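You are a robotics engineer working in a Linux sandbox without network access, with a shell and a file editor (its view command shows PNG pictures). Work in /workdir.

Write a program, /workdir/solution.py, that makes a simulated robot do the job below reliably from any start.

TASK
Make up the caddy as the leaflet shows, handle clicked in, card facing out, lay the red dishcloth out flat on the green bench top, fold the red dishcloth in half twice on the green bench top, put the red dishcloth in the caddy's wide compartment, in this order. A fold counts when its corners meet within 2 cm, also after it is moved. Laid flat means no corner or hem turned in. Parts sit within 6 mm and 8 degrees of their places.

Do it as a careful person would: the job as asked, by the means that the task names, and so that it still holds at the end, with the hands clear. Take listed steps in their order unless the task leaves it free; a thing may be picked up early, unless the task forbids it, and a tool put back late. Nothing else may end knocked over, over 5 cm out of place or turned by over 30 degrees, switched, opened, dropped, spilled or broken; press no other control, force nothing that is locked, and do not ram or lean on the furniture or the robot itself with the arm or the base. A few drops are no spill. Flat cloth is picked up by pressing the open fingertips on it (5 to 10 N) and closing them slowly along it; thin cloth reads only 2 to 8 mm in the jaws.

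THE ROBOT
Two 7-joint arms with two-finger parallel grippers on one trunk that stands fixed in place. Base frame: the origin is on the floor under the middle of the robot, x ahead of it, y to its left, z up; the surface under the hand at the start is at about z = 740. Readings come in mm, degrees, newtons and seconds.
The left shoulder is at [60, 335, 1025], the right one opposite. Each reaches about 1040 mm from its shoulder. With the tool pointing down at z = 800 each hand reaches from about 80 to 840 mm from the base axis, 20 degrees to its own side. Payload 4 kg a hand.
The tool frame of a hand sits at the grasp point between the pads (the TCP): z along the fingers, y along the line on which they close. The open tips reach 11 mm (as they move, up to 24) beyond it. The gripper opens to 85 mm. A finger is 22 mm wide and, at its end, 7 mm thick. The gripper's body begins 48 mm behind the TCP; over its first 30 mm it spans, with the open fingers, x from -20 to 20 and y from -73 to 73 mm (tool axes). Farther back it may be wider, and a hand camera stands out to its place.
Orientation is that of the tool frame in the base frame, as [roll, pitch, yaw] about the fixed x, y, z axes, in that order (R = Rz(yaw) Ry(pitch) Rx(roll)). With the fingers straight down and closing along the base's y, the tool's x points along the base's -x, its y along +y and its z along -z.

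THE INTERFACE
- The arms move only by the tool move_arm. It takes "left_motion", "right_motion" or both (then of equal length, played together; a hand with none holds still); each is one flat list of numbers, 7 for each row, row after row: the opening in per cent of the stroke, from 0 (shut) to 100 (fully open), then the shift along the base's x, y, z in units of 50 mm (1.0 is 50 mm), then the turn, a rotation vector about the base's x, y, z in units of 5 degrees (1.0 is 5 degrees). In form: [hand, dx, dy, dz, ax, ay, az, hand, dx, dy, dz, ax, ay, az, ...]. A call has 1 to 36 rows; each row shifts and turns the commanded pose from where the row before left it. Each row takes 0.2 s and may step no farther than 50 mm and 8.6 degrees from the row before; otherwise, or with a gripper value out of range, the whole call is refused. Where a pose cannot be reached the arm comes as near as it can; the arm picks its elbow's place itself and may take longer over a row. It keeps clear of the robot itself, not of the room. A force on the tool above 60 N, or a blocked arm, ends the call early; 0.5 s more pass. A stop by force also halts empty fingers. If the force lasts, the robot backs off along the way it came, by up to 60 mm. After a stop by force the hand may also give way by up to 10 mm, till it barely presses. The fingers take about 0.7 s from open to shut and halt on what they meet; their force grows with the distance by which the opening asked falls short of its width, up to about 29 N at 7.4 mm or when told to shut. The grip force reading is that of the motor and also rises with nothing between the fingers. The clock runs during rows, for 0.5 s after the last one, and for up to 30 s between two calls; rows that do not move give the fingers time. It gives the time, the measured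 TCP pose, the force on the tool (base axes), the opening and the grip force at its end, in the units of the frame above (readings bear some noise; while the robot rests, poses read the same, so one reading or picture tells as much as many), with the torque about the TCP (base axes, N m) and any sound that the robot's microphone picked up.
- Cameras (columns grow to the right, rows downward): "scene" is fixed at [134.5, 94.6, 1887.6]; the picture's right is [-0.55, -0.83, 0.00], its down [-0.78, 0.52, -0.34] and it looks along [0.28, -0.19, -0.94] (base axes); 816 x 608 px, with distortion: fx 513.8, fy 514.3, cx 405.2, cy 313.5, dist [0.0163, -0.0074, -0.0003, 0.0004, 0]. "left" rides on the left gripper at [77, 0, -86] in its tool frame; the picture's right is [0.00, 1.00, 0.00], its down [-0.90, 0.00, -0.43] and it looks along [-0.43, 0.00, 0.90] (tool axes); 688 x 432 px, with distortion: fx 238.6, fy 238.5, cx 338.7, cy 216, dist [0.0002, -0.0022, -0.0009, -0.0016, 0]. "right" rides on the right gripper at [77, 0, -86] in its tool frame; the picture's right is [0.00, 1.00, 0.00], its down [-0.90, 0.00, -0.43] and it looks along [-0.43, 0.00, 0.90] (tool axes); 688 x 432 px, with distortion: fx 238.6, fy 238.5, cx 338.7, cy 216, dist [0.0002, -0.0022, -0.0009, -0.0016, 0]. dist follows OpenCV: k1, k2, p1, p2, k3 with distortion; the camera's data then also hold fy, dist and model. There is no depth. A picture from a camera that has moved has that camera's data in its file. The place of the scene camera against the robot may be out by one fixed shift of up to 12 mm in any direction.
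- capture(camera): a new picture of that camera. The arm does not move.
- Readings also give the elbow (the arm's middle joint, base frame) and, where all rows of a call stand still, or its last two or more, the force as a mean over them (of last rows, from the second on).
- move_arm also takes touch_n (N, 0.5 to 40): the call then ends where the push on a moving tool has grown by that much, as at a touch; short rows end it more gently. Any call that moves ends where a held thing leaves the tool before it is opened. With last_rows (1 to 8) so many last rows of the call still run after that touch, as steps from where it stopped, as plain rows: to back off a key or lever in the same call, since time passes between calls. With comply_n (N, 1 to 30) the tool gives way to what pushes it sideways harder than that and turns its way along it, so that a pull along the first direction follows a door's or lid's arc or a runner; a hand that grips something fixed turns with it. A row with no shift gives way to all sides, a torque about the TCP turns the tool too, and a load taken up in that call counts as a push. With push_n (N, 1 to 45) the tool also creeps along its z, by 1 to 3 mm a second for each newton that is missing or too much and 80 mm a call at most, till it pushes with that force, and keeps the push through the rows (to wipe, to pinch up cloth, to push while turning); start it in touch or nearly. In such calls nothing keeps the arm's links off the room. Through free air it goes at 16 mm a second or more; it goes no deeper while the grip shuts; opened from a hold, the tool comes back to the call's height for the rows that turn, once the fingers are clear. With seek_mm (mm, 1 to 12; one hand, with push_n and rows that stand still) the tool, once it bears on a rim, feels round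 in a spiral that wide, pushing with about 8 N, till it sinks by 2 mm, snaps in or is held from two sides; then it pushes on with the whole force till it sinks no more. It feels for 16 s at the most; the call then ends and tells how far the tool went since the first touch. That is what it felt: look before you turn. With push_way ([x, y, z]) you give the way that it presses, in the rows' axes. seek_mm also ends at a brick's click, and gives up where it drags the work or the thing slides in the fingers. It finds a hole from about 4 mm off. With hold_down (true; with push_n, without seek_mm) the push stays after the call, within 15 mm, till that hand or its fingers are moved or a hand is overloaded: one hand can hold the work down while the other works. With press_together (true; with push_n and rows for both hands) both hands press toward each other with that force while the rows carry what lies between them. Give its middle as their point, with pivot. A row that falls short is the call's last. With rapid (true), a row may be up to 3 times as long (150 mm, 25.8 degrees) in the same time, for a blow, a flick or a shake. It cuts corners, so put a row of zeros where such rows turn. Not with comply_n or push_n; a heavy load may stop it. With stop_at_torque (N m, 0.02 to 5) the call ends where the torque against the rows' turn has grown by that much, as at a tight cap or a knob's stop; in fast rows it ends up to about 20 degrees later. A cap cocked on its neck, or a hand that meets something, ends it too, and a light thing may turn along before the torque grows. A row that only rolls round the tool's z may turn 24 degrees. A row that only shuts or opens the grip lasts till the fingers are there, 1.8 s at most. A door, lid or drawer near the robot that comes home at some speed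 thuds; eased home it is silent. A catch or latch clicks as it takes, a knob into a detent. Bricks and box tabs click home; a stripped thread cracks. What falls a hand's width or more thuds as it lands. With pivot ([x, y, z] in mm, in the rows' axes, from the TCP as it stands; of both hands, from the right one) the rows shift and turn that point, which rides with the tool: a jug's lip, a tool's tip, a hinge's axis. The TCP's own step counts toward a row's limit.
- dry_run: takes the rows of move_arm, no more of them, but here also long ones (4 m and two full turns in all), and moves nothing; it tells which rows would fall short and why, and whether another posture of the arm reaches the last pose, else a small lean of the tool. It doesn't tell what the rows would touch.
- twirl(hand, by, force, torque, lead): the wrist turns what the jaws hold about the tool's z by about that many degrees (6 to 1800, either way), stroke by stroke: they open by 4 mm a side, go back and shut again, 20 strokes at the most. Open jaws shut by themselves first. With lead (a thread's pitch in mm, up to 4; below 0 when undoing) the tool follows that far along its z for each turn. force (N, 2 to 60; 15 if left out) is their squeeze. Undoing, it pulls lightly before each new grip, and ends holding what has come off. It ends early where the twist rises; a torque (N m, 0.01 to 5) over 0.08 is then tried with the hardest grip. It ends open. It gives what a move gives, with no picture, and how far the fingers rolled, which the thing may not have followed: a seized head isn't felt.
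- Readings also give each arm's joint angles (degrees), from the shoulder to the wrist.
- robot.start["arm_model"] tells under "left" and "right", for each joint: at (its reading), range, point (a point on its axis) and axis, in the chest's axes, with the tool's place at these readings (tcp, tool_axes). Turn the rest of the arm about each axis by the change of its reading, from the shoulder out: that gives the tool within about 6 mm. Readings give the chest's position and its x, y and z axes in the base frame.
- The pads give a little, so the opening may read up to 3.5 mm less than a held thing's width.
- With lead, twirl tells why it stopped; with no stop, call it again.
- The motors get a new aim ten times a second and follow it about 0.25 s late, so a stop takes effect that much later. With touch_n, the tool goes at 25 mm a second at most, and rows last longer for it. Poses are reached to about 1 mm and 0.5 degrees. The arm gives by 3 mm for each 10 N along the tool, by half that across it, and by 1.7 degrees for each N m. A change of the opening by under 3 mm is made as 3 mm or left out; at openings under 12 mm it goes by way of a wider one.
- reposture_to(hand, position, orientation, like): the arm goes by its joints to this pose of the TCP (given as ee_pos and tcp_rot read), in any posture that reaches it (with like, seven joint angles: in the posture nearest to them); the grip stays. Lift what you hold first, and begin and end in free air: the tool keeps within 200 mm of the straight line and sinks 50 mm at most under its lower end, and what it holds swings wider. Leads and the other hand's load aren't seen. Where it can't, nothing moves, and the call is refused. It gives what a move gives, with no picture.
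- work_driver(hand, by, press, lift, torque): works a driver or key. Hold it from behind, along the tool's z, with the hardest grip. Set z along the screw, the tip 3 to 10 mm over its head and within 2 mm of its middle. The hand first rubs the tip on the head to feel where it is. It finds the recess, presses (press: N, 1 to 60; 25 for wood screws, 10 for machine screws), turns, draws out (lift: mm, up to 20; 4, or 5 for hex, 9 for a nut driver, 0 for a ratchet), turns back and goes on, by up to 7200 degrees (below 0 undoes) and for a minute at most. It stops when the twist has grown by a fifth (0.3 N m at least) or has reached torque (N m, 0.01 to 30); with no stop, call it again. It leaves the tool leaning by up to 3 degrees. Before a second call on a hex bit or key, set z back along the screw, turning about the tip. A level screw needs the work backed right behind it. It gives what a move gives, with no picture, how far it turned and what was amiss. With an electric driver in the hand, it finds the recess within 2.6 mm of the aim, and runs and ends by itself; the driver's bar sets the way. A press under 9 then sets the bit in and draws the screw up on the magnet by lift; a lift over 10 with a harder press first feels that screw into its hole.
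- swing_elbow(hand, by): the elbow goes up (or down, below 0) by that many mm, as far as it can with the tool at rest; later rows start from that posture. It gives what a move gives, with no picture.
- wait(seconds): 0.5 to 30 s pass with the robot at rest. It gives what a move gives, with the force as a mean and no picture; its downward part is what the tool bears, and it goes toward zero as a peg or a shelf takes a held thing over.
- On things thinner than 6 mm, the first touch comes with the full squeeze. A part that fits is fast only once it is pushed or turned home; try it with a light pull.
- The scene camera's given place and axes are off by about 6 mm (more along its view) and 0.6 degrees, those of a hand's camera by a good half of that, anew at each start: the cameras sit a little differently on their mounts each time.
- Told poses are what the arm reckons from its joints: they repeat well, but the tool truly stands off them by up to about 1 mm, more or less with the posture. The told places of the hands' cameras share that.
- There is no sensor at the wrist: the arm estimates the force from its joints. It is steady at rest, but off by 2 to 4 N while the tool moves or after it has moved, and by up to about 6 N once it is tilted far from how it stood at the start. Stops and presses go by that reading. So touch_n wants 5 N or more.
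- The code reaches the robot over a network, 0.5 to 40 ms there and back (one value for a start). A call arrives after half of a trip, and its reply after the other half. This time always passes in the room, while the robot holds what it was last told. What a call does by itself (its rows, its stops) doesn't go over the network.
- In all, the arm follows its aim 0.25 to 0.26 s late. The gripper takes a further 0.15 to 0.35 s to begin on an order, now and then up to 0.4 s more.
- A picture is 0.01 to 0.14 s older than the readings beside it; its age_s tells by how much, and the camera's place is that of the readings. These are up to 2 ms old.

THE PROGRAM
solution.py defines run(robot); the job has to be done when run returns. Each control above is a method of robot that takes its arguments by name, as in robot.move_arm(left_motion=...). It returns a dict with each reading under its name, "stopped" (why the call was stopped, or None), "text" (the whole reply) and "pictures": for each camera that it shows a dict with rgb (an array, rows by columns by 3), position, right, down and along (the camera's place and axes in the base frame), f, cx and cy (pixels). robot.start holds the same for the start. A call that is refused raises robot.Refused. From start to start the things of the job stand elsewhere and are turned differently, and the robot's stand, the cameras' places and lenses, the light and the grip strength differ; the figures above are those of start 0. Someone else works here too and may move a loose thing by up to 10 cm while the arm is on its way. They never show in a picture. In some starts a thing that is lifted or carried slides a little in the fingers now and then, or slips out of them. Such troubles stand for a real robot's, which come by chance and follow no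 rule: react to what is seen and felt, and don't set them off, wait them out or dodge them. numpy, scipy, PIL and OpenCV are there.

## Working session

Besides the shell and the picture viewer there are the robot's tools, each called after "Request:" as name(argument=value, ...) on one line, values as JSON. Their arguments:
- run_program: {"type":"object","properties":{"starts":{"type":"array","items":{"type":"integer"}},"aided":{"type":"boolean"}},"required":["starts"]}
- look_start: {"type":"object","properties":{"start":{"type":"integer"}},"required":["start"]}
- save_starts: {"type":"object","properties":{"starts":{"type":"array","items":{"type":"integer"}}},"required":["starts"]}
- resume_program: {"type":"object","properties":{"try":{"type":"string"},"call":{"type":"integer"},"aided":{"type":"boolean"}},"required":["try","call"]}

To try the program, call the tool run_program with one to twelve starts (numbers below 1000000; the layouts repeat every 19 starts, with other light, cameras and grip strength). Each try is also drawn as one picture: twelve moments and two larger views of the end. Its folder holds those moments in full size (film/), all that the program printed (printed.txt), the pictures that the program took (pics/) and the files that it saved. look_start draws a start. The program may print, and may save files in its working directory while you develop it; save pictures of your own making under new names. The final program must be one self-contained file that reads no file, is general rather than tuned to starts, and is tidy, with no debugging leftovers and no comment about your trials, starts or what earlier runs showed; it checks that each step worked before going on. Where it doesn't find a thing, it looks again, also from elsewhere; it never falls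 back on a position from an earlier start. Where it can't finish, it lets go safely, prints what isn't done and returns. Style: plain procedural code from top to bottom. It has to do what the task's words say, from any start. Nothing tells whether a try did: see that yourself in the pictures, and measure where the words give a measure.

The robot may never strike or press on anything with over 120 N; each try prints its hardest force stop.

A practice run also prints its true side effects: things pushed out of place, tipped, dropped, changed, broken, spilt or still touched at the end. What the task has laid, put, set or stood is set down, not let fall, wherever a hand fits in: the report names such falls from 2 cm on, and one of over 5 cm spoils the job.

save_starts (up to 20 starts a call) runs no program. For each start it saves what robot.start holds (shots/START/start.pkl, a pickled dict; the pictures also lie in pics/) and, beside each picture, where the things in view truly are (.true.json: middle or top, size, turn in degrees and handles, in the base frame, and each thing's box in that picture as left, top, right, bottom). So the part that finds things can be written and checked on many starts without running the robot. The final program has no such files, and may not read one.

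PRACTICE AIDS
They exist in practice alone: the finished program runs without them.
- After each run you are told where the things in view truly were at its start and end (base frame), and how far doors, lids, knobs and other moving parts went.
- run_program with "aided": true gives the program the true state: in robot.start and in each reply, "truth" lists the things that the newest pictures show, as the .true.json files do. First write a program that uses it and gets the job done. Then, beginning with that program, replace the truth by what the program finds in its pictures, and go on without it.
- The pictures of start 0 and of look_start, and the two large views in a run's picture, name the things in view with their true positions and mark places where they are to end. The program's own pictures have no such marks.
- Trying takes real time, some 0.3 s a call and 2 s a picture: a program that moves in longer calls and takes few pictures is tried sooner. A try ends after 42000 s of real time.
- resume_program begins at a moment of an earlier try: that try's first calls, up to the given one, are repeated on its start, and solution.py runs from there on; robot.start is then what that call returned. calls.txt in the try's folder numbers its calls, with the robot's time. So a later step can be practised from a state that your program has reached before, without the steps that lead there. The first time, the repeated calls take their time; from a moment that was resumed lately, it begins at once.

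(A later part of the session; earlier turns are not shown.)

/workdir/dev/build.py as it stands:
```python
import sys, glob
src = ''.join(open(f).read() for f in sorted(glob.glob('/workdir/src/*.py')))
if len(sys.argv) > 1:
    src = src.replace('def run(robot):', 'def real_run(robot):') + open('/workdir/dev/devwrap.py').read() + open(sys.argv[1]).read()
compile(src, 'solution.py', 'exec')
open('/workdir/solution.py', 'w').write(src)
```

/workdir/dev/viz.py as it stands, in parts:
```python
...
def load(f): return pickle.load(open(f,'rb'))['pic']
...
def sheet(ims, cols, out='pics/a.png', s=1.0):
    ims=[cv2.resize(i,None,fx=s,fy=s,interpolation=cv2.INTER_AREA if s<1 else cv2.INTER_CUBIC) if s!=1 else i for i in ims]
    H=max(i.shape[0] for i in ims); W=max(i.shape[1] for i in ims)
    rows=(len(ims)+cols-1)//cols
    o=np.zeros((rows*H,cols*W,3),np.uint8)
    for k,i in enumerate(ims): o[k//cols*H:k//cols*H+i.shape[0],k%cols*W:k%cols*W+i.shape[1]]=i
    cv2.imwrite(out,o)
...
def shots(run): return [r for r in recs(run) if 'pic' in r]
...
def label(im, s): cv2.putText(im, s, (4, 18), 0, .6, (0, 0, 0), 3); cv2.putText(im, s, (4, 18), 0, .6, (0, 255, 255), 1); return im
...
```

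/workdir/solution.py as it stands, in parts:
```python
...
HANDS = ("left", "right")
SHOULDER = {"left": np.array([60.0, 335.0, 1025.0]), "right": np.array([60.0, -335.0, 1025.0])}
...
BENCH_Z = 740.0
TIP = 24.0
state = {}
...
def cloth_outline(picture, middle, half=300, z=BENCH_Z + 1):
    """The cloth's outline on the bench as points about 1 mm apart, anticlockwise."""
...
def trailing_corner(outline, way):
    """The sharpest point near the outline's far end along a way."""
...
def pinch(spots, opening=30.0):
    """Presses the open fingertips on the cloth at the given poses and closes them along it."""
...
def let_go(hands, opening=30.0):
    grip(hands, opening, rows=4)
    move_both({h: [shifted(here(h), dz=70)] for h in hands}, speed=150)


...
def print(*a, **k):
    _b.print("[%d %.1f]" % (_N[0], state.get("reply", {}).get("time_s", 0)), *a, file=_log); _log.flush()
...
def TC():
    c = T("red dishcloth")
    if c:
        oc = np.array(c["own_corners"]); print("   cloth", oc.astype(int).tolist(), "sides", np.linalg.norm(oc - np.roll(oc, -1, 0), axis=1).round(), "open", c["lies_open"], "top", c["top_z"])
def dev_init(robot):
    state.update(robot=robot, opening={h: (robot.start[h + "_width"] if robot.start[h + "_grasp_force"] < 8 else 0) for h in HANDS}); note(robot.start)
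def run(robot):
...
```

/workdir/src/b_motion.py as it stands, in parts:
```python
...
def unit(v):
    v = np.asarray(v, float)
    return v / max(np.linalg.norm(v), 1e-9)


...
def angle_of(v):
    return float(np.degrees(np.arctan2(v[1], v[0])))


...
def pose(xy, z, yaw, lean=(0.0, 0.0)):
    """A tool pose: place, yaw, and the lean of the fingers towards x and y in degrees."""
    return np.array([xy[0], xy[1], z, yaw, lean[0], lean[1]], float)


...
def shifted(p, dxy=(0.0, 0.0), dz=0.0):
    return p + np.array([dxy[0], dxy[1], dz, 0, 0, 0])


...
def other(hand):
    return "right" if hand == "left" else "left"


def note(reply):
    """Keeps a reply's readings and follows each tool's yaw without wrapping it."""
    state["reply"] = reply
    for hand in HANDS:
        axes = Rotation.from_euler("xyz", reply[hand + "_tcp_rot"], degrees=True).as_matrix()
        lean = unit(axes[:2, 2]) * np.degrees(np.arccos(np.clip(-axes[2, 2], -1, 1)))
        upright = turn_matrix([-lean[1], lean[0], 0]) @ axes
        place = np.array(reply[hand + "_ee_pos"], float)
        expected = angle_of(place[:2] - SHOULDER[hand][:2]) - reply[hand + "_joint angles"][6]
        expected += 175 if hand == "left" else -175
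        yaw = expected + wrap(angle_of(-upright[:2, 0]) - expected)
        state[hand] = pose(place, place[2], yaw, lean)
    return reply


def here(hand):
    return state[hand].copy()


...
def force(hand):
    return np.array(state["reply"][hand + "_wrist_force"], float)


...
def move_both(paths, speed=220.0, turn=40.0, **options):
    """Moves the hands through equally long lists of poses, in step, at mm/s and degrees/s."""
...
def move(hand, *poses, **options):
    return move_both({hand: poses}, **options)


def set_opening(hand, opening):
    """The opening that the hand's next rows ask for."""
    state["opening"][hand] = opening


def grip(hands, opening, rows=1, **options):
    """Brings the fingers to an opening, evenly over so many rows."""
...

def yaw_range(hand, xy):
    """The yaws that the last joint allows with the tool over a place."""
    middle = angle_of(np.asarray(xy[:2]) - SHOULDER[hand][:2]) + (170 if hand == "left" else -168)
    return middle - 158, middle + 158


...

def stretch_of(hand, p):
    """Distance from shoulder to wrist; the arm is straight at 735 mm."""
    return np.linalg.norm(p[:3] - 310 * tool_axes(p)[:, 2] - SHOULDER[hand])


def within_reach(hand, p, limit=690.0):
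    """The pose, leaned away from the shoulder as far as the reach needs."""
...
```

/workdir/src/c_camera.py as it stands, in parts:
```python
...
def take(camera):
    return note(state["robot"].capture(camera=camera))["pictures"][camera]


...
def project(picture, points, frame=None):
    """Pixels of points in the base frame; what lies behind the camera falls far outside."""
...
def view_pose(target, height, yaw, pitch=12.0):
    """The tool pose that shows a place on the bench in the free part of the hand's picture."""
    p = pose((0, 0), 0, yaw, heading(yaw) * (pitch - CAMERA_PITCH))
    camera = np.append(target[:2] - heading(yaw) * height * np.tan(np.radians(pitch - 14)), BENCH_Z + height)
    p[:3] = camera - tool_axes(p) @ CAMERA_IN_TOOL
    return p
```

View /workdir/pics/a.png

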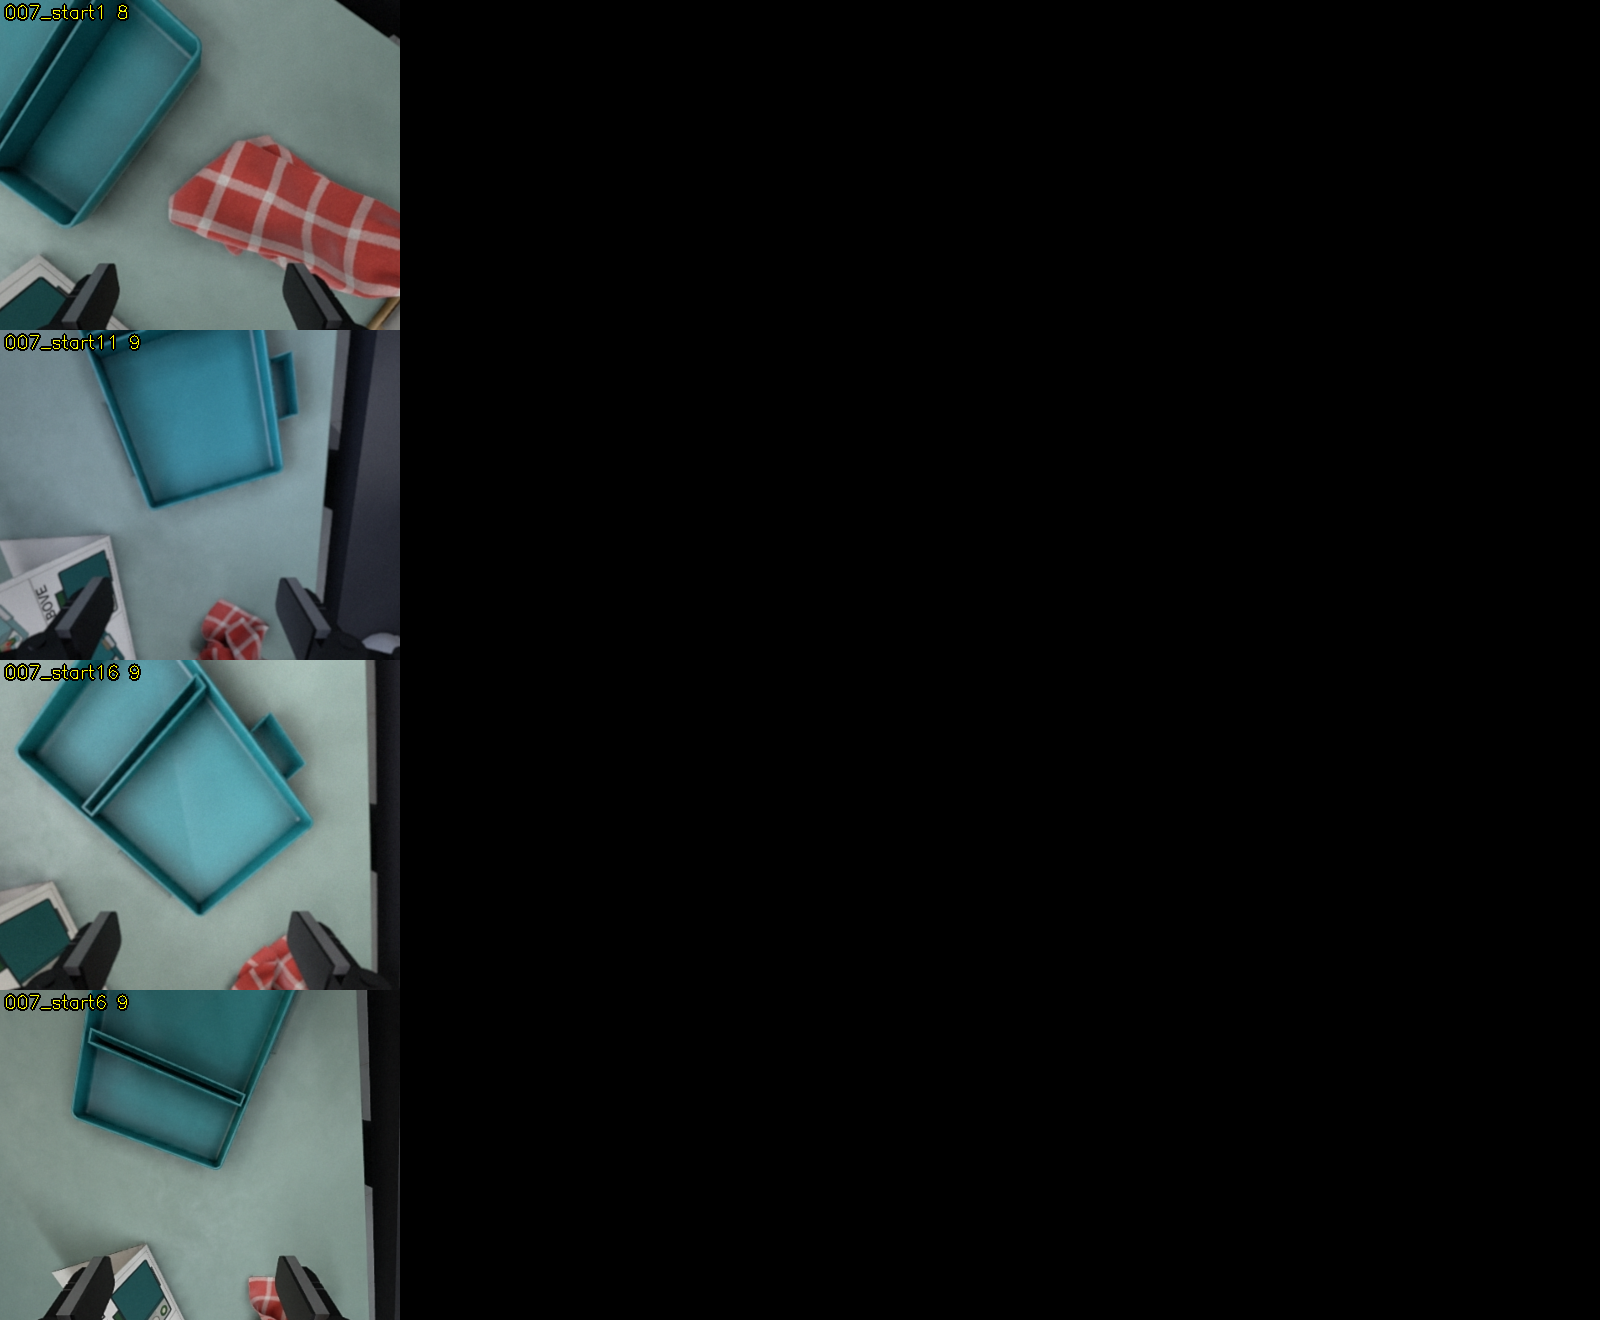

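```bash
cd /workdir
python3 - <<'EOF'
import re
s=open('src/b_motion.py').read()
s=s.replace('''        expected = angle_of(place[:2] - SHOULDER[hand][:2]) - reply[hand + "_joint angles"][6]
        expected += 175 if hand == "left" else -175
''','''        expected = easy_yaw(hand, place) - reply[hand + "_joint angles"][6]
''')
a=s.index('def yaw_range'); b=s.index('def stretch_of')
s=s[:a]+'''def easy_yaw(hand, xy):
    """The yaw at which the last joint is in the middle of its range."""
    return angle_of(np.asarray(xy[:2]) - SHOULDER[hand][:2]) + 180


def nearest_yaw(hand, xy, yaw, period=180.0, near=None):
    """Of the yaws that differ by the period, the comfortable one nearest to the present one."""
    near = here(hand)[3] if near is None else near
    choices = [yaw + period * k for k in range(-8, 9)]
    return min(choices, key=lambda y: abs(y - near) + 100 * max(0, abs(y - easy_yaw(hand, xy)) - 140))


'''+s[b:]
open('src/b_motion.py','w').write(s)
s=open('src/c_camera.py').read()
s=s.replace('return note(state["robot"].capture(camera=camera))["pictures"][camera]','return state["robot"].capture(camera=camera)["pictures"][camera]')
open('src/c_camera.py','w').write(s)
EOF
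cat > dev/mock.py <<'EOF'
"""kinematic mock: python dev/mock.py START"""
import sys, os, pickle, json, runpy, numpy as np, cv2
sys.path.insert(0, '/workdir')
from scipy.spatial.transform import Rotation as Rot
from dev.viz import project
class Refused(Exception): pass
class Mock:
    Refused = Refused
    def __init__(s, i):
        s.start = pickle.load(open(f'/workdir/shots/{i}/start.pkl', 'rb'))
        T = {}
        for c in ['scene', 'left', 'right']:
            for t in json.load(open(f'/workdir/shots/{i}/pics/000_{c}.true.json'))['things']: T[t['name']] = t
        s.T = T; s.start['truth'] = list(T.values()); s.t = 0
        s.p = {h: np.array(s.start[h + '_ee_pos']) for h in ('left', 'right')}
        s.R = {h: Rot.from_euler('xyz', s.start[h + '_tcp_rot'], degrees=True).as_matrix() for h in s.p}
        s.w = {h: 85. for h in s.p}; s.yaw = {h: 0. if s.start[h + '_joint angles'][6] > 0 else 360. for h in s.p}
    def reply(s, stopped=None):
        r = dict(stopped=stopped, text='', time_s=s.t, pictures={}, truth=s.start['truth'])
        for h in s.p:
            sh = np.array([60, 335 if h == 'left' else -335, 1025]); d = s.p[h] - sh
            j7 = np.degrees(np.arctan2(d[1], d[0])) + 180 - s.yaw[h]
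            r.update({h + '_ee_pos': list(s.p[h]), h + '_tcp_rot': list(Rot.from_matrix(s.R[h]).as_euler('xyz', degrees=True)), h + '_wrist_force': [0, 0, 0], h + '_mean force': [0, 0, 0], h + '_moment': [0, 0, 0], h + '_width': max(s.w[h], 2.5), h + '_grasp_force': 0, h + '_joint angles': [0] * 6 + [j7]})
        return r
    def move_arm(s, left_motion=None, right_motion=None, **kw):
        for h, m in (('left', left_motion), ('right', right_motion)):
            if m is None: continue
            m = np.array(m).reshape(-1, 7); k = 3 if kw.get('rapid') else 1
            assert 1 <= len(m) <= 36
            for r in m:
                if not (np.linalg.norm(r[1:4]) <= k + 1e-6 and np.linalg.norm(r[4:]) * 5 <= 8.6 * k and 0 <= r[0] <= 100): raise Refused(str(r))
                s.p[h] = s.p[h] + r[1:4] * 50; s.R[h] = Rot.from_rotvec(r[4:] * 5, degrees=True).as_matrix() @ s.R[h]; s.w[h] = r[0] * .85; s.yaw[h] += r[6] * 5
                if kw.get('touch_n') and s.p[h][2] < 765: s.p[h][2] = 765
            sh = np.array([60, 335 if h == 'left' else -335, 1025]); d = s.p[h] - sh
            st = np.linalg.norm(d - 310 * s.R[h][:, 2]); j7 = np.degrees(np.arctan2(d[1], d[0])) + 180 - s.yaw[h]
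            if st > 715 or abs(j7) > 165: print('  WARN', h, s.p[h].round(), 'stretch %.0f j7 %.0f' % (st, j7))
        s.t += len(m) * .2 + .5
        return s.reply()
    def wait(s, seconds): s.t += seconds; return s.reply()
    def capture(s, camera):
        p = dict(s.start['pictures'][camera])
        if camera != 'scene':
            R = s.R[camera]; p.update(position=s.p[camera] + R @ [77, 0, -86], right=R @ [0, 1, 0], down=R @ [-.903, 0, -.43], along=R @ [-.43, 0, .903])
            im = np.zeros((432, 688, 3), np.uint8); im[:] = (130, 160, 150)
            c = np.array(s.T['red dishcloth']['centre']); c[2] = 741
            q = c + np.array([[125, 125, 0], [125, -125, 0], [-125, -125, 0], [-125, 125, 0]]) @ Rot.from_euler('z', 10, degrees=True).as_matrix()
            cv2.fillPoly(im, [project(p, q).astype(np.int32)], (200, 70, 70)); p['rgb'] = im
        return dict(stopped=None, text='', pictures={camera: p}, truth=s.start['truth'])
if __name__ == '__main__':
    os.makedirs('/tmp/mock', exist_ok=True); os.chdir('/tmp/mock'); os.system('rm -f *')
    m = Mock(int(sys.argv[1])); runpy.run_path('/workdir/solution.py')['run'](m)
    print('sim time', m.t); os.system('tail -%s log.txt | cut -c1-200' % (sys.argv[2] if len(sys.argv) > 2 else 12))
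EOF
cat > dev/e5.py <<'EOF'
def dev_main(robot):
    dev_init(robot)
    b = np.array(T("green bench top")["top"]); c = T("red dishcloth")
    zone = b[:2] + [-210, -30]
    m = np.array(c["centre"][:2])
    move_both({"left": [view_pose(m, 260, nearest_yaw("left", m, 60, 360))], "right": [pose([400, -330], 1050, nearest_yaw("right", [400, -330], 90))]})
    k = trailing_corner(cloth_outline(take("left"), m), unit([-1, -1]))
    print("corner", k["tip"], k["angle"], k["lengths"], k["blunt"], k["inward"]); TC()
    s = k["tip"] + 18 * k["inward"]
    pinch({"left": pose(s, 0, nearest_yaw("left", s, angle_of(k["inward"])))}, 30)
    def trail(hand, start, way):
        yaw = nearest_yaw(hand, start, here(hand)[3])
        top = within_reach(hand, pose(start, BENCH_Z + TIP + 355, yaw))
        o = other(hand)
        move(hand, shifted(here(hand), dz=150), top)
        end = pose(start + way * 370, BENCH_Z + 140, yaw)
        set_opening(o, 85)
        tip_at = start + way * 100
        v = view_pose(tip_at, 260, nearest_yaw(o, tip_at, angle_of(way) + (20 if o == "right" else -20), 360))
        move(hand, within_reach(hand, end), speed=200)
        move(o, v)
        p = take(o); TC()
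        k = trailing_corner(cloth_outline(p, tip_at), -way)
        print("corner", k["tip"], k["angle"], k["lengths"], k["blunt"], k["inward"])
        return k
    k = trail("left", zone + [0, -170], np.array([0, 1.]))
    s = k["tip"] + 18 * k["inward"]
    pinch({"right": pose(s, 0, nearest_yaw("right", s, angle_of(k["inward"])))}, 26)
    take("right")
    set_opening("left", 60)
    move("left", here("left"), here("left"), pose(zone + [0, 330], 1050, nearest_yaw("left", zone, 270, 360)))
    k = trail("right", zone + [0, 170], np.array([0, -1.]))
    i = int(np.argmax(k["lengths"])); w = k["ways"][i]; n = k["ways"][1 - i]; n = unit(n - (n @ w) * w)
    d = np.clip(k["lengths"][i] - 15, 50, 100)
    s = k["tip"] + d * w + 13 * n
    pinch({"left": pose(s, 0, nearest_yaw("left", s, angle_of(w)))}, 24)
    take("left")
    span = np.hypot(250 - 26, 250 - 13 - d) - 12
    hl, hr = here("left"), here("right")
    mid = zone + [60, 0]
    P = lambda x, z: {"left": pose([x, mid[1] + span / 2], z, hl[3]), "right": pose([x, mid[1] - span / 2], z, hr[3])}
    legs = [P(mid[0] + 50, 1000), P(mid[0] - 220, 800)]
    move_both({h: [shifted(here(h), dz=60), legs[0][h]] for h in HANDS}); print(force("left"), force("right")); take("scene"); TC()
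    move_both({h: [legs[1][h]] for h in HANDS}, speed=170)
    grip("left", 40, 2)
    set_opening("left", 85)
    move("left", shifted(here("left"), dz=100), view_pose(mid + [-50, 30], 300, nearest_yaw("left", mid, 250, 360)))
    p = take("left"); TC()
    k = trailing_corner(cloth_outline(p, mid), np.array([1., 0]))
    print("corner", k["tip"], k["angle"], k["lengths"], k["blunt"], k["inward"])
    s = k["tip"] + 18 * k["inward"]
    pinch({"left": pose(s, 0, nearest_yaw("left", s, angle_of(k["inward"])))}, 26)
    span = 250 - 30
    hl, hr = here("left"), here("right")
    legs = [P(mid[0] + 70, 1020), P(mid[0] - 200, 790), P(mid[0] - 215, 768)]
    move_both({h: [shifted(here(h), dz=80), legs[0][h]] for h in HANDS}); print(force("left"), force("right")); take("scene"); TC()
    move_both({h: [legs[1][h], legs[2][h]] for h in HANDS}, speed=170)
    let_go(HANDS)
    set_opening("left", 85)
    move_both({"right": [pose([400, -350], 1000, here("right")[3])], "left": [view_pose(mid + [-90, 0], 340, nearest_yaw("left", mid, 180, 360))]})
    take("left"); TC()
EOF
python3 dev/build.py dev/e5.py; python3 dev/mock.py 1 3;python3 dev/mock.py 11 3
```

```text
           ~~~^^^
TypeError: object of type 'NoneType' has no len()

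EXC *options))
                 ~~~~~~~~~~~~~~~~~~~~~~~^^^^^^^^^^^^^^^^^^^^^
  File "/workdir/solution.py", line 314, in call
    out = f(**kw); _N[0] += 1
  File "/workdir/dev/mock.py", line 37, in move_arm
    s.t += len(m) * .2 + .5
           ~~~^^^
TypeError: object of type 'NoneType' has no len()

sim time 2.9000000000000004
           ~~~^^^
TypeError: object of type 'NoneType' has no len()

EXC *options))
                 ~~~~~~~~~~~~~~~~~~~~~~~^^^^^^^^^^^^^^^^^^^^^
  File "/workdir/solution.py", line 314, in call
    out = f(**kw); _N[0] += 1
  File "/workdir/dev/mock.py", line 37, in move_arm
    s.t += len(m) * .2 + .5
           ~~~^^^
TypeError: object of type 'NoneType' has no len()

sim time 2.9000000000000004
```

```bash
cd /workdir; sed -i 's/s.t += len(m) \* .2 + .5/s.t += len(left_motion or right_motion) \/ 7 * .2 + .5/' dev/mock.py;  python3 dev/mock.py 1 2;python3 dev/mock.py 11 2
```

```text
[37 64.3]    cloth [[432, 108, 742], [371, -2, 750], [437, -30, 765], [591, 84, 741]] sides [126.  73. 193. 161.] open 0.32 top 786.0
[42 71.5]    cloth [[432, 108, 742], [371, -2, 750], [437, -30, 765], [591, 84, 741]] sides [126.  73. 193. 161.] open 0.32 top 786.0
sim time 71.5
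[37 61.9]    cloth [[431, 136, 741], [393, 15, 742], [457, 11, 785], [554, 151, 741]] sides [127.  77. 176. 124.] open 0.3 top 801.0
[42 69.5]    cloth [[431, 136, 741], [393, 15, 742], [457, 11, 785], [554, 151, 741]] sides [127.  77. 176. 124.] open 0.3 top 801.0
sim time 69.49999999999999
```

Request:
run_program(starts=[1,6,11,16], aided=true)

```text
start 1: the program ran to its end; ended at 20 s after 10 calls; force stops 0; side effects: none; picture: runs/008_start1/film.png
truly, at the start (base frame, mm): teal caddy middle [415.0, -329.0, 760.0], turned -100.0 degrees; white caddy insert middle [430.0, 270.0, 771.0], turned 0.0 degrees; dish gel bottle middle [329.0, 342.0, 810.0], turned -90.0 degrees; scouring powder tub middle [330.0, 270.0, 796.0], turned -90.0 degrees; pot brush middle [330.0, 198.0, 790.0], turned -90.0 degrees; combo price card middle [262.0, 320.0, 773.0], turned -90.0 degrees; green scouring pad middle [262.0, 208.0, 771.0], turned -90.0 degrees; teal caddy handle middle [495.0, 271.0, 811.0], turned 0.0 degrees; red dishcloth middle [467.0, 36.0, 757.0], its own corners [[432.0, 108.0, 742.0], [371.0, -2.0, 750.0], [437.0, -30.0, 765.0], [591.0, 84.0, 741.0]], 32% lying open; green bench top top [620.0, -35.0, 740.0], turned 90.0 degrees; caddy's wide compartment top [395.0, -377.0, 744.0], turned -100.0 degrees; caddy leaflet middle [739.0, -46.0, 873.0], turned -105.0 degrees; caddy parts tray middle [380.0, 270.0, 755.0], turned -90.0 degrees
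truly, at the end (base frame, mm): teal caddy middle [415.0, -329.0, 760.0], turned -100.0 degrees; white caddy insert middle [430.0, 270.0, 771.0], turned 0.0 degrees; dish gel bottle middle [329.0, 342.0, 810.0], turned -90.0 degrees; scouring powder tub middle [330.0, 270.0, 796.0], turned -90.0 degrees; pot brush middle [330.0, 198.0, 790.0], turned -90.0 degrees; combo price card middle [262.0, 320.0, 773.0], turned -90.0 degrees; green scouring pad middle [262.0, 208.0, 771.0], turned -90.0 degrees; teal caddy handle middle [495.0, 271.0, 811.0], turned 0.0 degrees; red dishcloth middle [467.0, 33.0, 756.0], its own corners [[427.0, 108.0, 741.0], [368.0, -8.0, 742.0], [438.0, -32.0, 765.0], [591.0, 84.0, 741.0]], 33% lying open; green bench top top [620.0, -35.0, 740.0], turned 90.0 degrees; caddy's wide compartment top [395.0, -377.0, 744.0], turned -100.0 degrees; caddy parts tray middle [380.0, 270.0, 755.0], turned -90.0 degrees; caddy leaflet middle [739.0, -46.0, 873.0], turned -105.0 degrees; yellow t-shirt middle [748.0, 360.0, 772.0], its own corners (two of the hem, then the upper outer ends) [[669.0, 355.0, 741.0], [741.0, 363.0, 741.0], [797.0, 261.0, 741.0], [693.0, 437.0, 741.0]], the middle of its top edge [832.0, 337.0, 745.0], 20% lying open
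EXC il
    k = trailing_corner(cloth_outline(p, tip_at), -way)
  File "solution.py", line 275, in trailing_corner
    reach = outline @ way
            ~~~~~~~~^~~~~
ValueError: matmul: Input operand 0 does not have enough dimensions (has 0, gufunc core with signature (n?,k),(k,m?)->(n?,m?) requires 1)

start 6: the program ran to its end; ended at 109 s after 42 calls; force stops 0; side effects: none; picture: runs/008_start6/film.png
truly, at the start (base frame, mm): teal caddy middle [437.0, -378.0, 760.0], turned -128.0 degrees; white caddy insert middle [452.0, 388.0, 771.0], turned -4.0 degrees; dish gel bottle middle [357.0, 467.0, 810.0], turned -94.0 degrees; scouring powder tub middle [352.0, 395.0, 796.0], turned -94.0 degrees; pot brush middle [347.0, 323.0, 790.0], turned -94.0 degrees; combo price card middle [289.0, 450.0, 773.0], turned -94.0 degrees; green scouring pad middle [280.0, 338.0, 771.0], turned -94.0 degrees; teal caddy handle middle [517.0, 383.0, 811.0], turned -4.0 degrees; red dishcloth middle [434.0, 63.0, 759.0], its own corners [[385.0, 143.0, 741.0], [371.0, 28.0, 756.0], [403.0, -5.0, 752.0], [533.0, 85.0, 741.0]], 27% lying open; green bench top top [620.0, 65.0, 740.0], turned 90.0 degrees; caddy's wide compartment top [397.0, -410.0, 744.0], turned -128.0 degrees; caddy leaflet middle [694.0, 124.0, 873.0], turned -89.0 degrees; caddy parts tray middle [402.0, 391.0, 755.0], turned -94.0 degrees
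truly, at the end (base frame, mm): teal caddy middle [437.0, -378.0, 760.0], turned -128.0 degrees; white caddy insert middle [452.0, 388.0, 771.0], turned -4.0 degrees; dish gel bottle middle [357.0, 467.0, 810.0], turned -94.0 degrees; scouring powder tub middle [352.0, 395.0, 796.0], turned -94.0 degrees; pot brush middle [347.0, 323.0, 790.0], turned -94.0 degrees; combo price card middle [289.0, 450.0, 773.0], turned -94.0 degrees; green scouring pad middle [280.0, 338.0, 771.0], turned -94.0 degrees; teal caddy handle middle [517.0, 383.0, 811.0], turned -4.0 degrees; red dishcloth middle [352.0, 156.0, 750.0], its own corners [[263.0, 130.0, 758.0], [406.0, 72.0, 741.0], [268.0, 240.0, 741.0], [378.0, 90.0, 741.0]], 34% lying open; green bench top top [620.0, 65.0, 740.0], turned 90.0 degrees; caddy's wide compartment top [397.0, -410.0, 744.0], turned -128.0 degrees; caddy parts tray middle [402.0, 391.0, 755.0], turned -94.0 degrees; caddy leaflet middle [694.0, 124.0, 873.0], turned -89.0 degrees

start 11: the program ran to its end; ended at 79 s after 42 calls; force stops 0; side effects: none; picture: runs/008_start11/film.png
truly, at the start (base frame, mm): teal caddy middle [415.0, -249.0, 760.0], turned 99.0 degrees; white caddy insert middle [442.0, 445.0, 771.0], turned -4.0 degrees; dish gel bottle middle [348.0, 524.0, 810.0], turned -94.0 degrees; scouring powder tub middle [342.0, 452.0, 796.0], turned -94.0 degrees; pot brush middle [337.0, 380.0, 790.0], turned -94.0 degrees; combo price card middle [279.0, 507.0, 773.0], turned -94.0 degrees; green scouring pad middle [270.0, 395.0, 771.0], turned -94.0 degrees; teal caddy handle middle [507.0, 441.0, 811.0], turned -4.0 degrees; red dishcloth middle [465.0, 91.0, 758.0], its own corners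 [[431.0, 136.0, 741.0], [393.0, 15.0, 742.0], [457.0, 11.0, 785.0], [554.0, 151.0, 741.0]], 30% lying open; green bench top top [620.0, 115.0, 740.0], turned 90.0 degrees; caddy's wide compartment top [419.0, -198.0, 744.0], turned 99.0 degrees; caddy leaflet middle [706.0, 162.0, 873.0], turned -95.0 degrees; caddy parts tray middle [392.0, 449.0, 755.0], turned -94.0 degrees
truly, at the end (base frame, mm): teal caddy middle [415.0, -249.0, 760.0], turned 99.0 degrees; white caddy insert middle [442.0, 445.0, 771.0], turned -4.0 degrees; dish gel bottle middle [348.0, 524.0, 810.0], turned -94.0 degrees; scouring powder tub middle [342.0, 452.0, 796.0], turned -94.0 degrees; pot brush middle [337.0, 380.0, 790.0], turned -94.0 degrees; combo price card middle [279.0, 507.0, 773.0], turned -94.0 degrees; green scouring pad middle [270.0, 395.0, 771.0], turned -94.0 degrees; teal caddy handle middle [507.0, 441.0, 811.0], turned -4.0 degrees; red dishcloth middle [353.0, 190.0, 750.0], its own corners [[375.0, 118.0, 741.0], [250.0, 198.0, 774.0], [501.0, 313.0, 752.0], [295.0, 248.0, 741.0]], 39% lying open; green bench top top [620.0, 115.0, 740.0], turned 90.0 degrees; caddy's wide compartment top [419.0, -198.0, 744.0], turned 99.0 degrees; caddy parts tray middle [392.0, 449.0, 755.0], turned -94.0 degrees; caddy leaflet middle [706.0, 162.0, 873.0], turned -95.0 degrees

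start 16: the program ran to its end; ended at 106 s after 42 calls; force stops 1, the hardest at 60 N; side effects: none; picture: runs/008_start16/film.png
truly, at the start (base frame, mm): teal caddy middle [463.0, -302.0, 760.0], turned 116.0 degrees; white caddy insert middle [448.0, 264.0, 771.0], turned -6.0 degrees; dish gel bottle middle [356.0, 346.0, 810.0], turned -96.0 degrees; scouring powder tub middle [348.0, 274.0, 796.0], turned -96.0 degrees; pot brush middle [341.0, 203.0, 790.0], turned -96.0 degrees; combo price card middle [287.0, 331.0, 773.0], turned -96.0 degrees; green scouring pad middle [274.0, 220.0, 771.0], turned -96.0 degrees; teal caddy handle middle [512.0, 257.0, 811.0], turned -6.0 degrees; red dishcloth middle [478.0, -44.0, 761.0], its own corners [[448.0, 7.0, 742.0], [398.0, -116.0, 769.0], [455.0, -143.0, 782.0], [570.0, 7.0, 741.0]], 30% lying open; green bench top top [620.0, -35.0, 740.0], turned 90.0 degrees; caddy's wide compartment top [451.0, -252.0, 744.0], turned 116.0 degrees; caddy parts tray middle [398.0, 269.0, 755.0], turned -96.0 degrees
truly, at the end (base frame, mm): teal caddy middle [463.0, -302.0, 760.0], turned 116.0 degrees; white caddy insert middle [449.0, 255.0, 771.0], turned -6.0 degrees; dish gel bottle middle [356.0, 345.0, 810.0], turned -96.0 degrees; scouring powder tub middle [348.0, 274.0, 796.0], turned -96.0 degrees; pot brush middle [341.0, 202.0, 790.0], turned -96.0 degrees; combo price card middle [287.0, 330.0, 773.0], turned -96.0 degrees; green scouring pad middle [274.0, 219.0, 771.0], turned -96.0 degrees; teal caddy handle middle [513.0, 257.0, 811.0], turned -6.0 degrees; red dishcloth middle [425.0, 0.0, 747.0], its own corners [[403.0, -94.0, 743.0], [517.0, 112.0, 761.0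], [552.0, -58.0, 744.0], [379.0, -170.0, 744.0]], 54% lying open; green bench top top [620.0, -35.0, 740.0], turned 90.0 degrees; caddy's wide compartment top [451.0, -252.0, 744.0], turned 116.0 degrees; caddy parts tray middle [398.0, 269.0, 755.0], turned -96.0 degrees
```

```bash
cd /workdir; for r in runs/008*; do echo $r; sed 's/array//g' $r/log.txt | cut -c1-170; done; python3 -c "
from dev.viz import *
ims=[]
for r in sorted(glob.glob('runs/008*')):
    s=[x for x in shots(r) if x['kw']['camera']!='scene']
    for i in (1,3,5,6):
        ims.append(label(bgr(pic(s[i]))[:330,140:540].copy(),r[5:]+' %d'%s[i]['n']) if i<len(s) else np.zeros((10,10,3),np.uint8))
sheet(ims,4)
"
```

```text
runs/008_start1
[2 2.8] corner [369.3  -3.9] 94.08759928603384 [80, 40] 1.1628709122017091 [1.  0.1]
[2 2.8]    cloth [[432, 108, 742], [371, -2, 750], [437, -30, 765], [591, 84, 741]] sides [126.  73. 193. 161.] open 0.32 top 786.0
[6 14.2] pinch [('left', ([388.4,  -3.6, 765.3,   3.3,   0.3,  -0.2]), 0.0, ([-0.2,  1. ,  6.1]))]
[10 19.6]    cloth [[427, 108, 741], [368, -8, 742], [438, -32, 765], [591, 84, 741]] sides [130.  77. 193. 166.] open 0.33 top 787.0
[10 19.6] Traceback (most recent call last):
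  File "solution.py", line 337, in run
    try: dev_main(_Proxy(robot))
         ~~~~~~~~^^^^^^^^^^^^^^^
  File "solution.py", line 364, in dev_main
    k = trail("left", zone + [0, -170], np.([0, 1.]))
  File "solution.py", line 361, in trail
    k = trailing_corner(cloth_outline(p, tip_at), -way)
  File "solution.py", line 275, in trailing_corner
    reach = outline @ way
            ~~~~~~~~^~~~~
ValueError: matmul: Input operand 0 does not have enough dimensions (has 0, gufunc core with signature (n?,k),(k,m?)->(n?,m?) requires 1)

runs/008_start11
[2 3.1] corner [391.6  14.2] 94.09653475923581 [70, 50] 1.0990676676183189 [0.8 0.6]
[2 3.1]    cloth [[431, 136, 741], [393, 15, 742], [457, 11, 785], [554, 151, 741]] sides [127.  77. 176. 124.] open 0.3 top 801.0
[6 12.4] pinch [('left', ([406.4,  23.9, 765.1,  39.6,   0.3,  -0. ]), 0.0, ([ 0.5, -0.9,  6. ]))]
[10 20.7]    cloth [[431, 135, 741], [394, 8, 742], [460, 10, 786], [554, 151, 741]] sides [132.  79. 175. 124.] open 0.31 top 802.0
[10 20.7] corner [399.    2.7] 79.98317688904017 [100, 50] 3.0957196639781563 [0.7 0.7]
[14 28.0] pinch [('right', ([390.4, -11.6, 905.3, 101.8,   3.9,  -9.8]), 0.0, ([0.3, 1.9, 0.6]))]
[20 40.4]    cloth [[431, 135, 741], [394, 8, 742], [460, 10, 786], [554, 151, 741]] sides [132.  79. 175. 124.] open 0.31 top 802.0
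[20 40.4] corner [577.3 185.3] 105.07915657957008 [100, 50] 3.7471186236066614 [-0.6 -0.8]
[24 48.5] pinch [('left', ([493.3, 176.8, 766.3, 177.5,   0.3,  -0.2]), 2.5, ([0.9, 1.6, 6.8]))]
[26 49.5] [ 1.  -0.9  0. ] [ 0.2  0.4 -1.3]
[27 49.5]    cloth [[428, 137, 741], [393, 8, 742], [489, 6, 755], [546, 198, 770]] sides [134.  97. 201. 136.] open 0.34 top 812.0
[31 57.6]    cloth [[305, 130, 741], [431, 38, 743], [434, 157, 745], [277, 257, 741]] sides [156. 119. 186. 130.] open 0.42 top 793.0
[31 57.6] corner [435.3  39.2] 82.72045440081794 [90, 60] 1.5302398980640675 [-0.5  0.8]
[35 68.5] pinch [('left', ([426. ,  54.9, 765.5, 122.2,  -0.1,   0.2]), 2.2, ([ 1.1, -0.9,  7.2]))]
[36 70.7] [ 0.7 -0.5 -0.3] [ 0.9 -1.1  0.4]
[37 70.7]    cloth [[383, 114, 741], [506, 128, 933], [528, 304, 741], [299, 236, 741]] sides [228. 261. 239. 148.] open 0.51 top 934.0
[42 79.1]    cloth [[375, 118, 741], [250, 198, 774], [501, 313, 752], [295, 248, 741]] sides [152. 277. 216. 153.] open 0.39 top 783.0
runs/008_start16
[2 2.6] corner [ 394.1 -124.6] 93.48667678126242 [60, 40] 1.3317562785418091 [0.8 0.6]
[2 2.6]    cloth [[448, 7, 742], [398, -116, 769], [455, -143, 782], [570, 7, 741]] sides [135.  64. 193. 122.] open 0.3 top 804.0
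[6 11.8] pinch [('left', ([ 409. , -114.5,  765.8,   37.7,    0.3,   -0.3]), 0.7, ([-0.9,  1.3,  8.6]))]
[10 19.2]    cloth [[403, -84, 742], [415, 120, 855], [533, -33, 741], [372, -145, 742]] sides [234. 224. 196.  68.] open 0.48 top 859.0
[10 19.2] corner [ 372.  -151.1] 96.07650038116275 [220, 60] 3.0835713368731197 [0.1 1. ]
[14 29.0] pinch [('right', ([ 374.4, -132.4,  765.7,   83.7,    0.5,    0.2]), 0.0, ([ 1.5, -0.1,  6.6]))]
[20 41.5]    cloth [[400, -84, 742], [477, 125, 769], [534, -39, 741], [372, -155, 742]] sides [224. 176. 199.  76.] open 0.52 top 781.0
[20 41.5] corner [476.1 170.1] 85.24592599043758 [50, 20] 3.966354007851657 [-0.8 -0.6]
[21 41.5] STOP stopped in row 14 (left hand): the force on the tool passed its limit at 60 N (the readings are from after the
[24 50.6] pinch [('left', ([426.4, 162. , 800.1, 175.7,  -0.2,   0.1]), 0.0, ([0.8, 3.8, 6.8]))]
[26 50.6] STOP stopped in row 2 (left hand): the held thing left the tool; the commanded pose is now the measured one
[26 51.4] [1.8 1.6 0.1] [-0.2 -0.6  0.4]
[27 51.4]    cloth [[400, -84, 742], [468, 114, 770], [534, -39, 741], [372, -155, 742]] sides [211. 169. 199.  76.] open 0.52 top 784.0
[31 58.5]    cloth [[400, -84, 742], [468, 114, 770], [534, -39, 741], [372, -155, 742]] sides [211. 169. 199.  76.] open 0.52 top 784.0
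[31 58.5] corner [533.8 -37.5] 92.60945128002882 [140, 220] 1.111154579318852 [-1.   0.3]
[35 96.4] pinch [('left', ([517.8, -33.6, 767. , 161.7,   0.2,  -0.4]), 2.2, ([-1.2, -0.3,  6.9]))]
[36 96.4] STOP stopped in row 7 (left hand): the held thing left the tool; the commanded pose is now the measured one
[36 98.3] [1.1 1.  0.2] [-1.6 -0.4 -0.2]
[37 98.3]    cloth [[403, -94, 743], [517, 112, 761], [552, -58, 744], [379, -170, 744]] sides [236. 174. 206.  80.] open 0.54 top 777.0
[42 106.2]    cloth [[403, -94, 743], [517, 112, 761], [552, -58, 744], [379, -170, 744]] sides [236. 174. 206.  80.] open 0.54 top 777.0
runs/008_start6
[2 2.7] corner [411.4 -18. ] 128.98940170010798 [50, 60] 5.53680834057046 [0.6 0.8]
[2 2.7]    cloth [[385, 143, 741], [371, 28, 756], [403, -5, 752], [533, 85, 741]] sides [117.  46. 158. 159.] open 0.27 top 806.0
[6 25.3] pinch [('left', ([423.6,  -4. , 767. ,  54.8,   0.1,   0.1]), 2.8, ([-1. ,  0.1,  8.2]))]
[10 34.9]    cloth [[517, -17, 754], [368, 124, 741], [401, 222, 855], [373, 114, 742]] sides [206. 154. 159. 195.] open 0.38 top 867.0
[10 34.9] corner [479.5 -25.6] 140.53302668581736 [40, 50] 1.5811483243082265 [0. 1.]
[14 42.1] pinch [('right', ([420.2, -30.1, 873.4,  97.7,   3.1,  -6.6]), 0.0, ([-0.3,  1.7,  0.8]))]
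[20 53.9]    cloth [[518, -14, 754], [367, 124, 741], [375, 264, 765], [372, 114, 743]] sides [205. 142. 152. 194.] open 0.44 top 778.0
[20 53.9] corner [397.3 260.5] 108.099922910859 [90, 90] 1.2967177766464217 [ 0.3 -1. ]
[24 75.3] pinch [('left', ([362.7, 193. , 766. , 232.3,  -0. ,  -0.4]), 2.0, ([-1.5,  1.2,  7.8]))]
[26 76.5] [-0.9  0.8 -1.7] [ 2.3 -2.3 -0.5]
[27 76.5]    cloth [[499, -15, 763], [363, 130, 741], [366, 272, 764], [365, 125, 742]] sides [200. 144. 149. 195.] open 0.42 top 809.0
[31 83.1]    cloth [[461, -15, 751], [319, 112, 741], [259, 286, 747], [303, 121, 741]] sides [191. 184. 171. 209.] open 0.53 top 784.0
[31 83.1] corner [464.7 -11.4] 96.03545512044893 [40, 30] 4.84460592332695 [-0.7  0.7]
[35 97.9] pinch [('left', ([453.1,   0. , 765.6, 133.8,  -0. ,  -0. ]), 2.0, ([-0.2,  0.1,  7.6]))]
[36 100.7] [ 0.1  0.  -1.1] [-0.1 -1.8  0.2]
[37 100.7]    cloth [[520, 77, 933], [398, 79, 741], [268, 238, 741], [384, 91, 749]] sides [227. 205. 187. 229.] open 0.36 top 937.0
[42 108.8]    cloth [[263, 130, 758], [406, 72, 741], [268, 240, 741], [378, 90, 741]] sides [155. 217. 186. 123.] open 0.34 top 772.0
```

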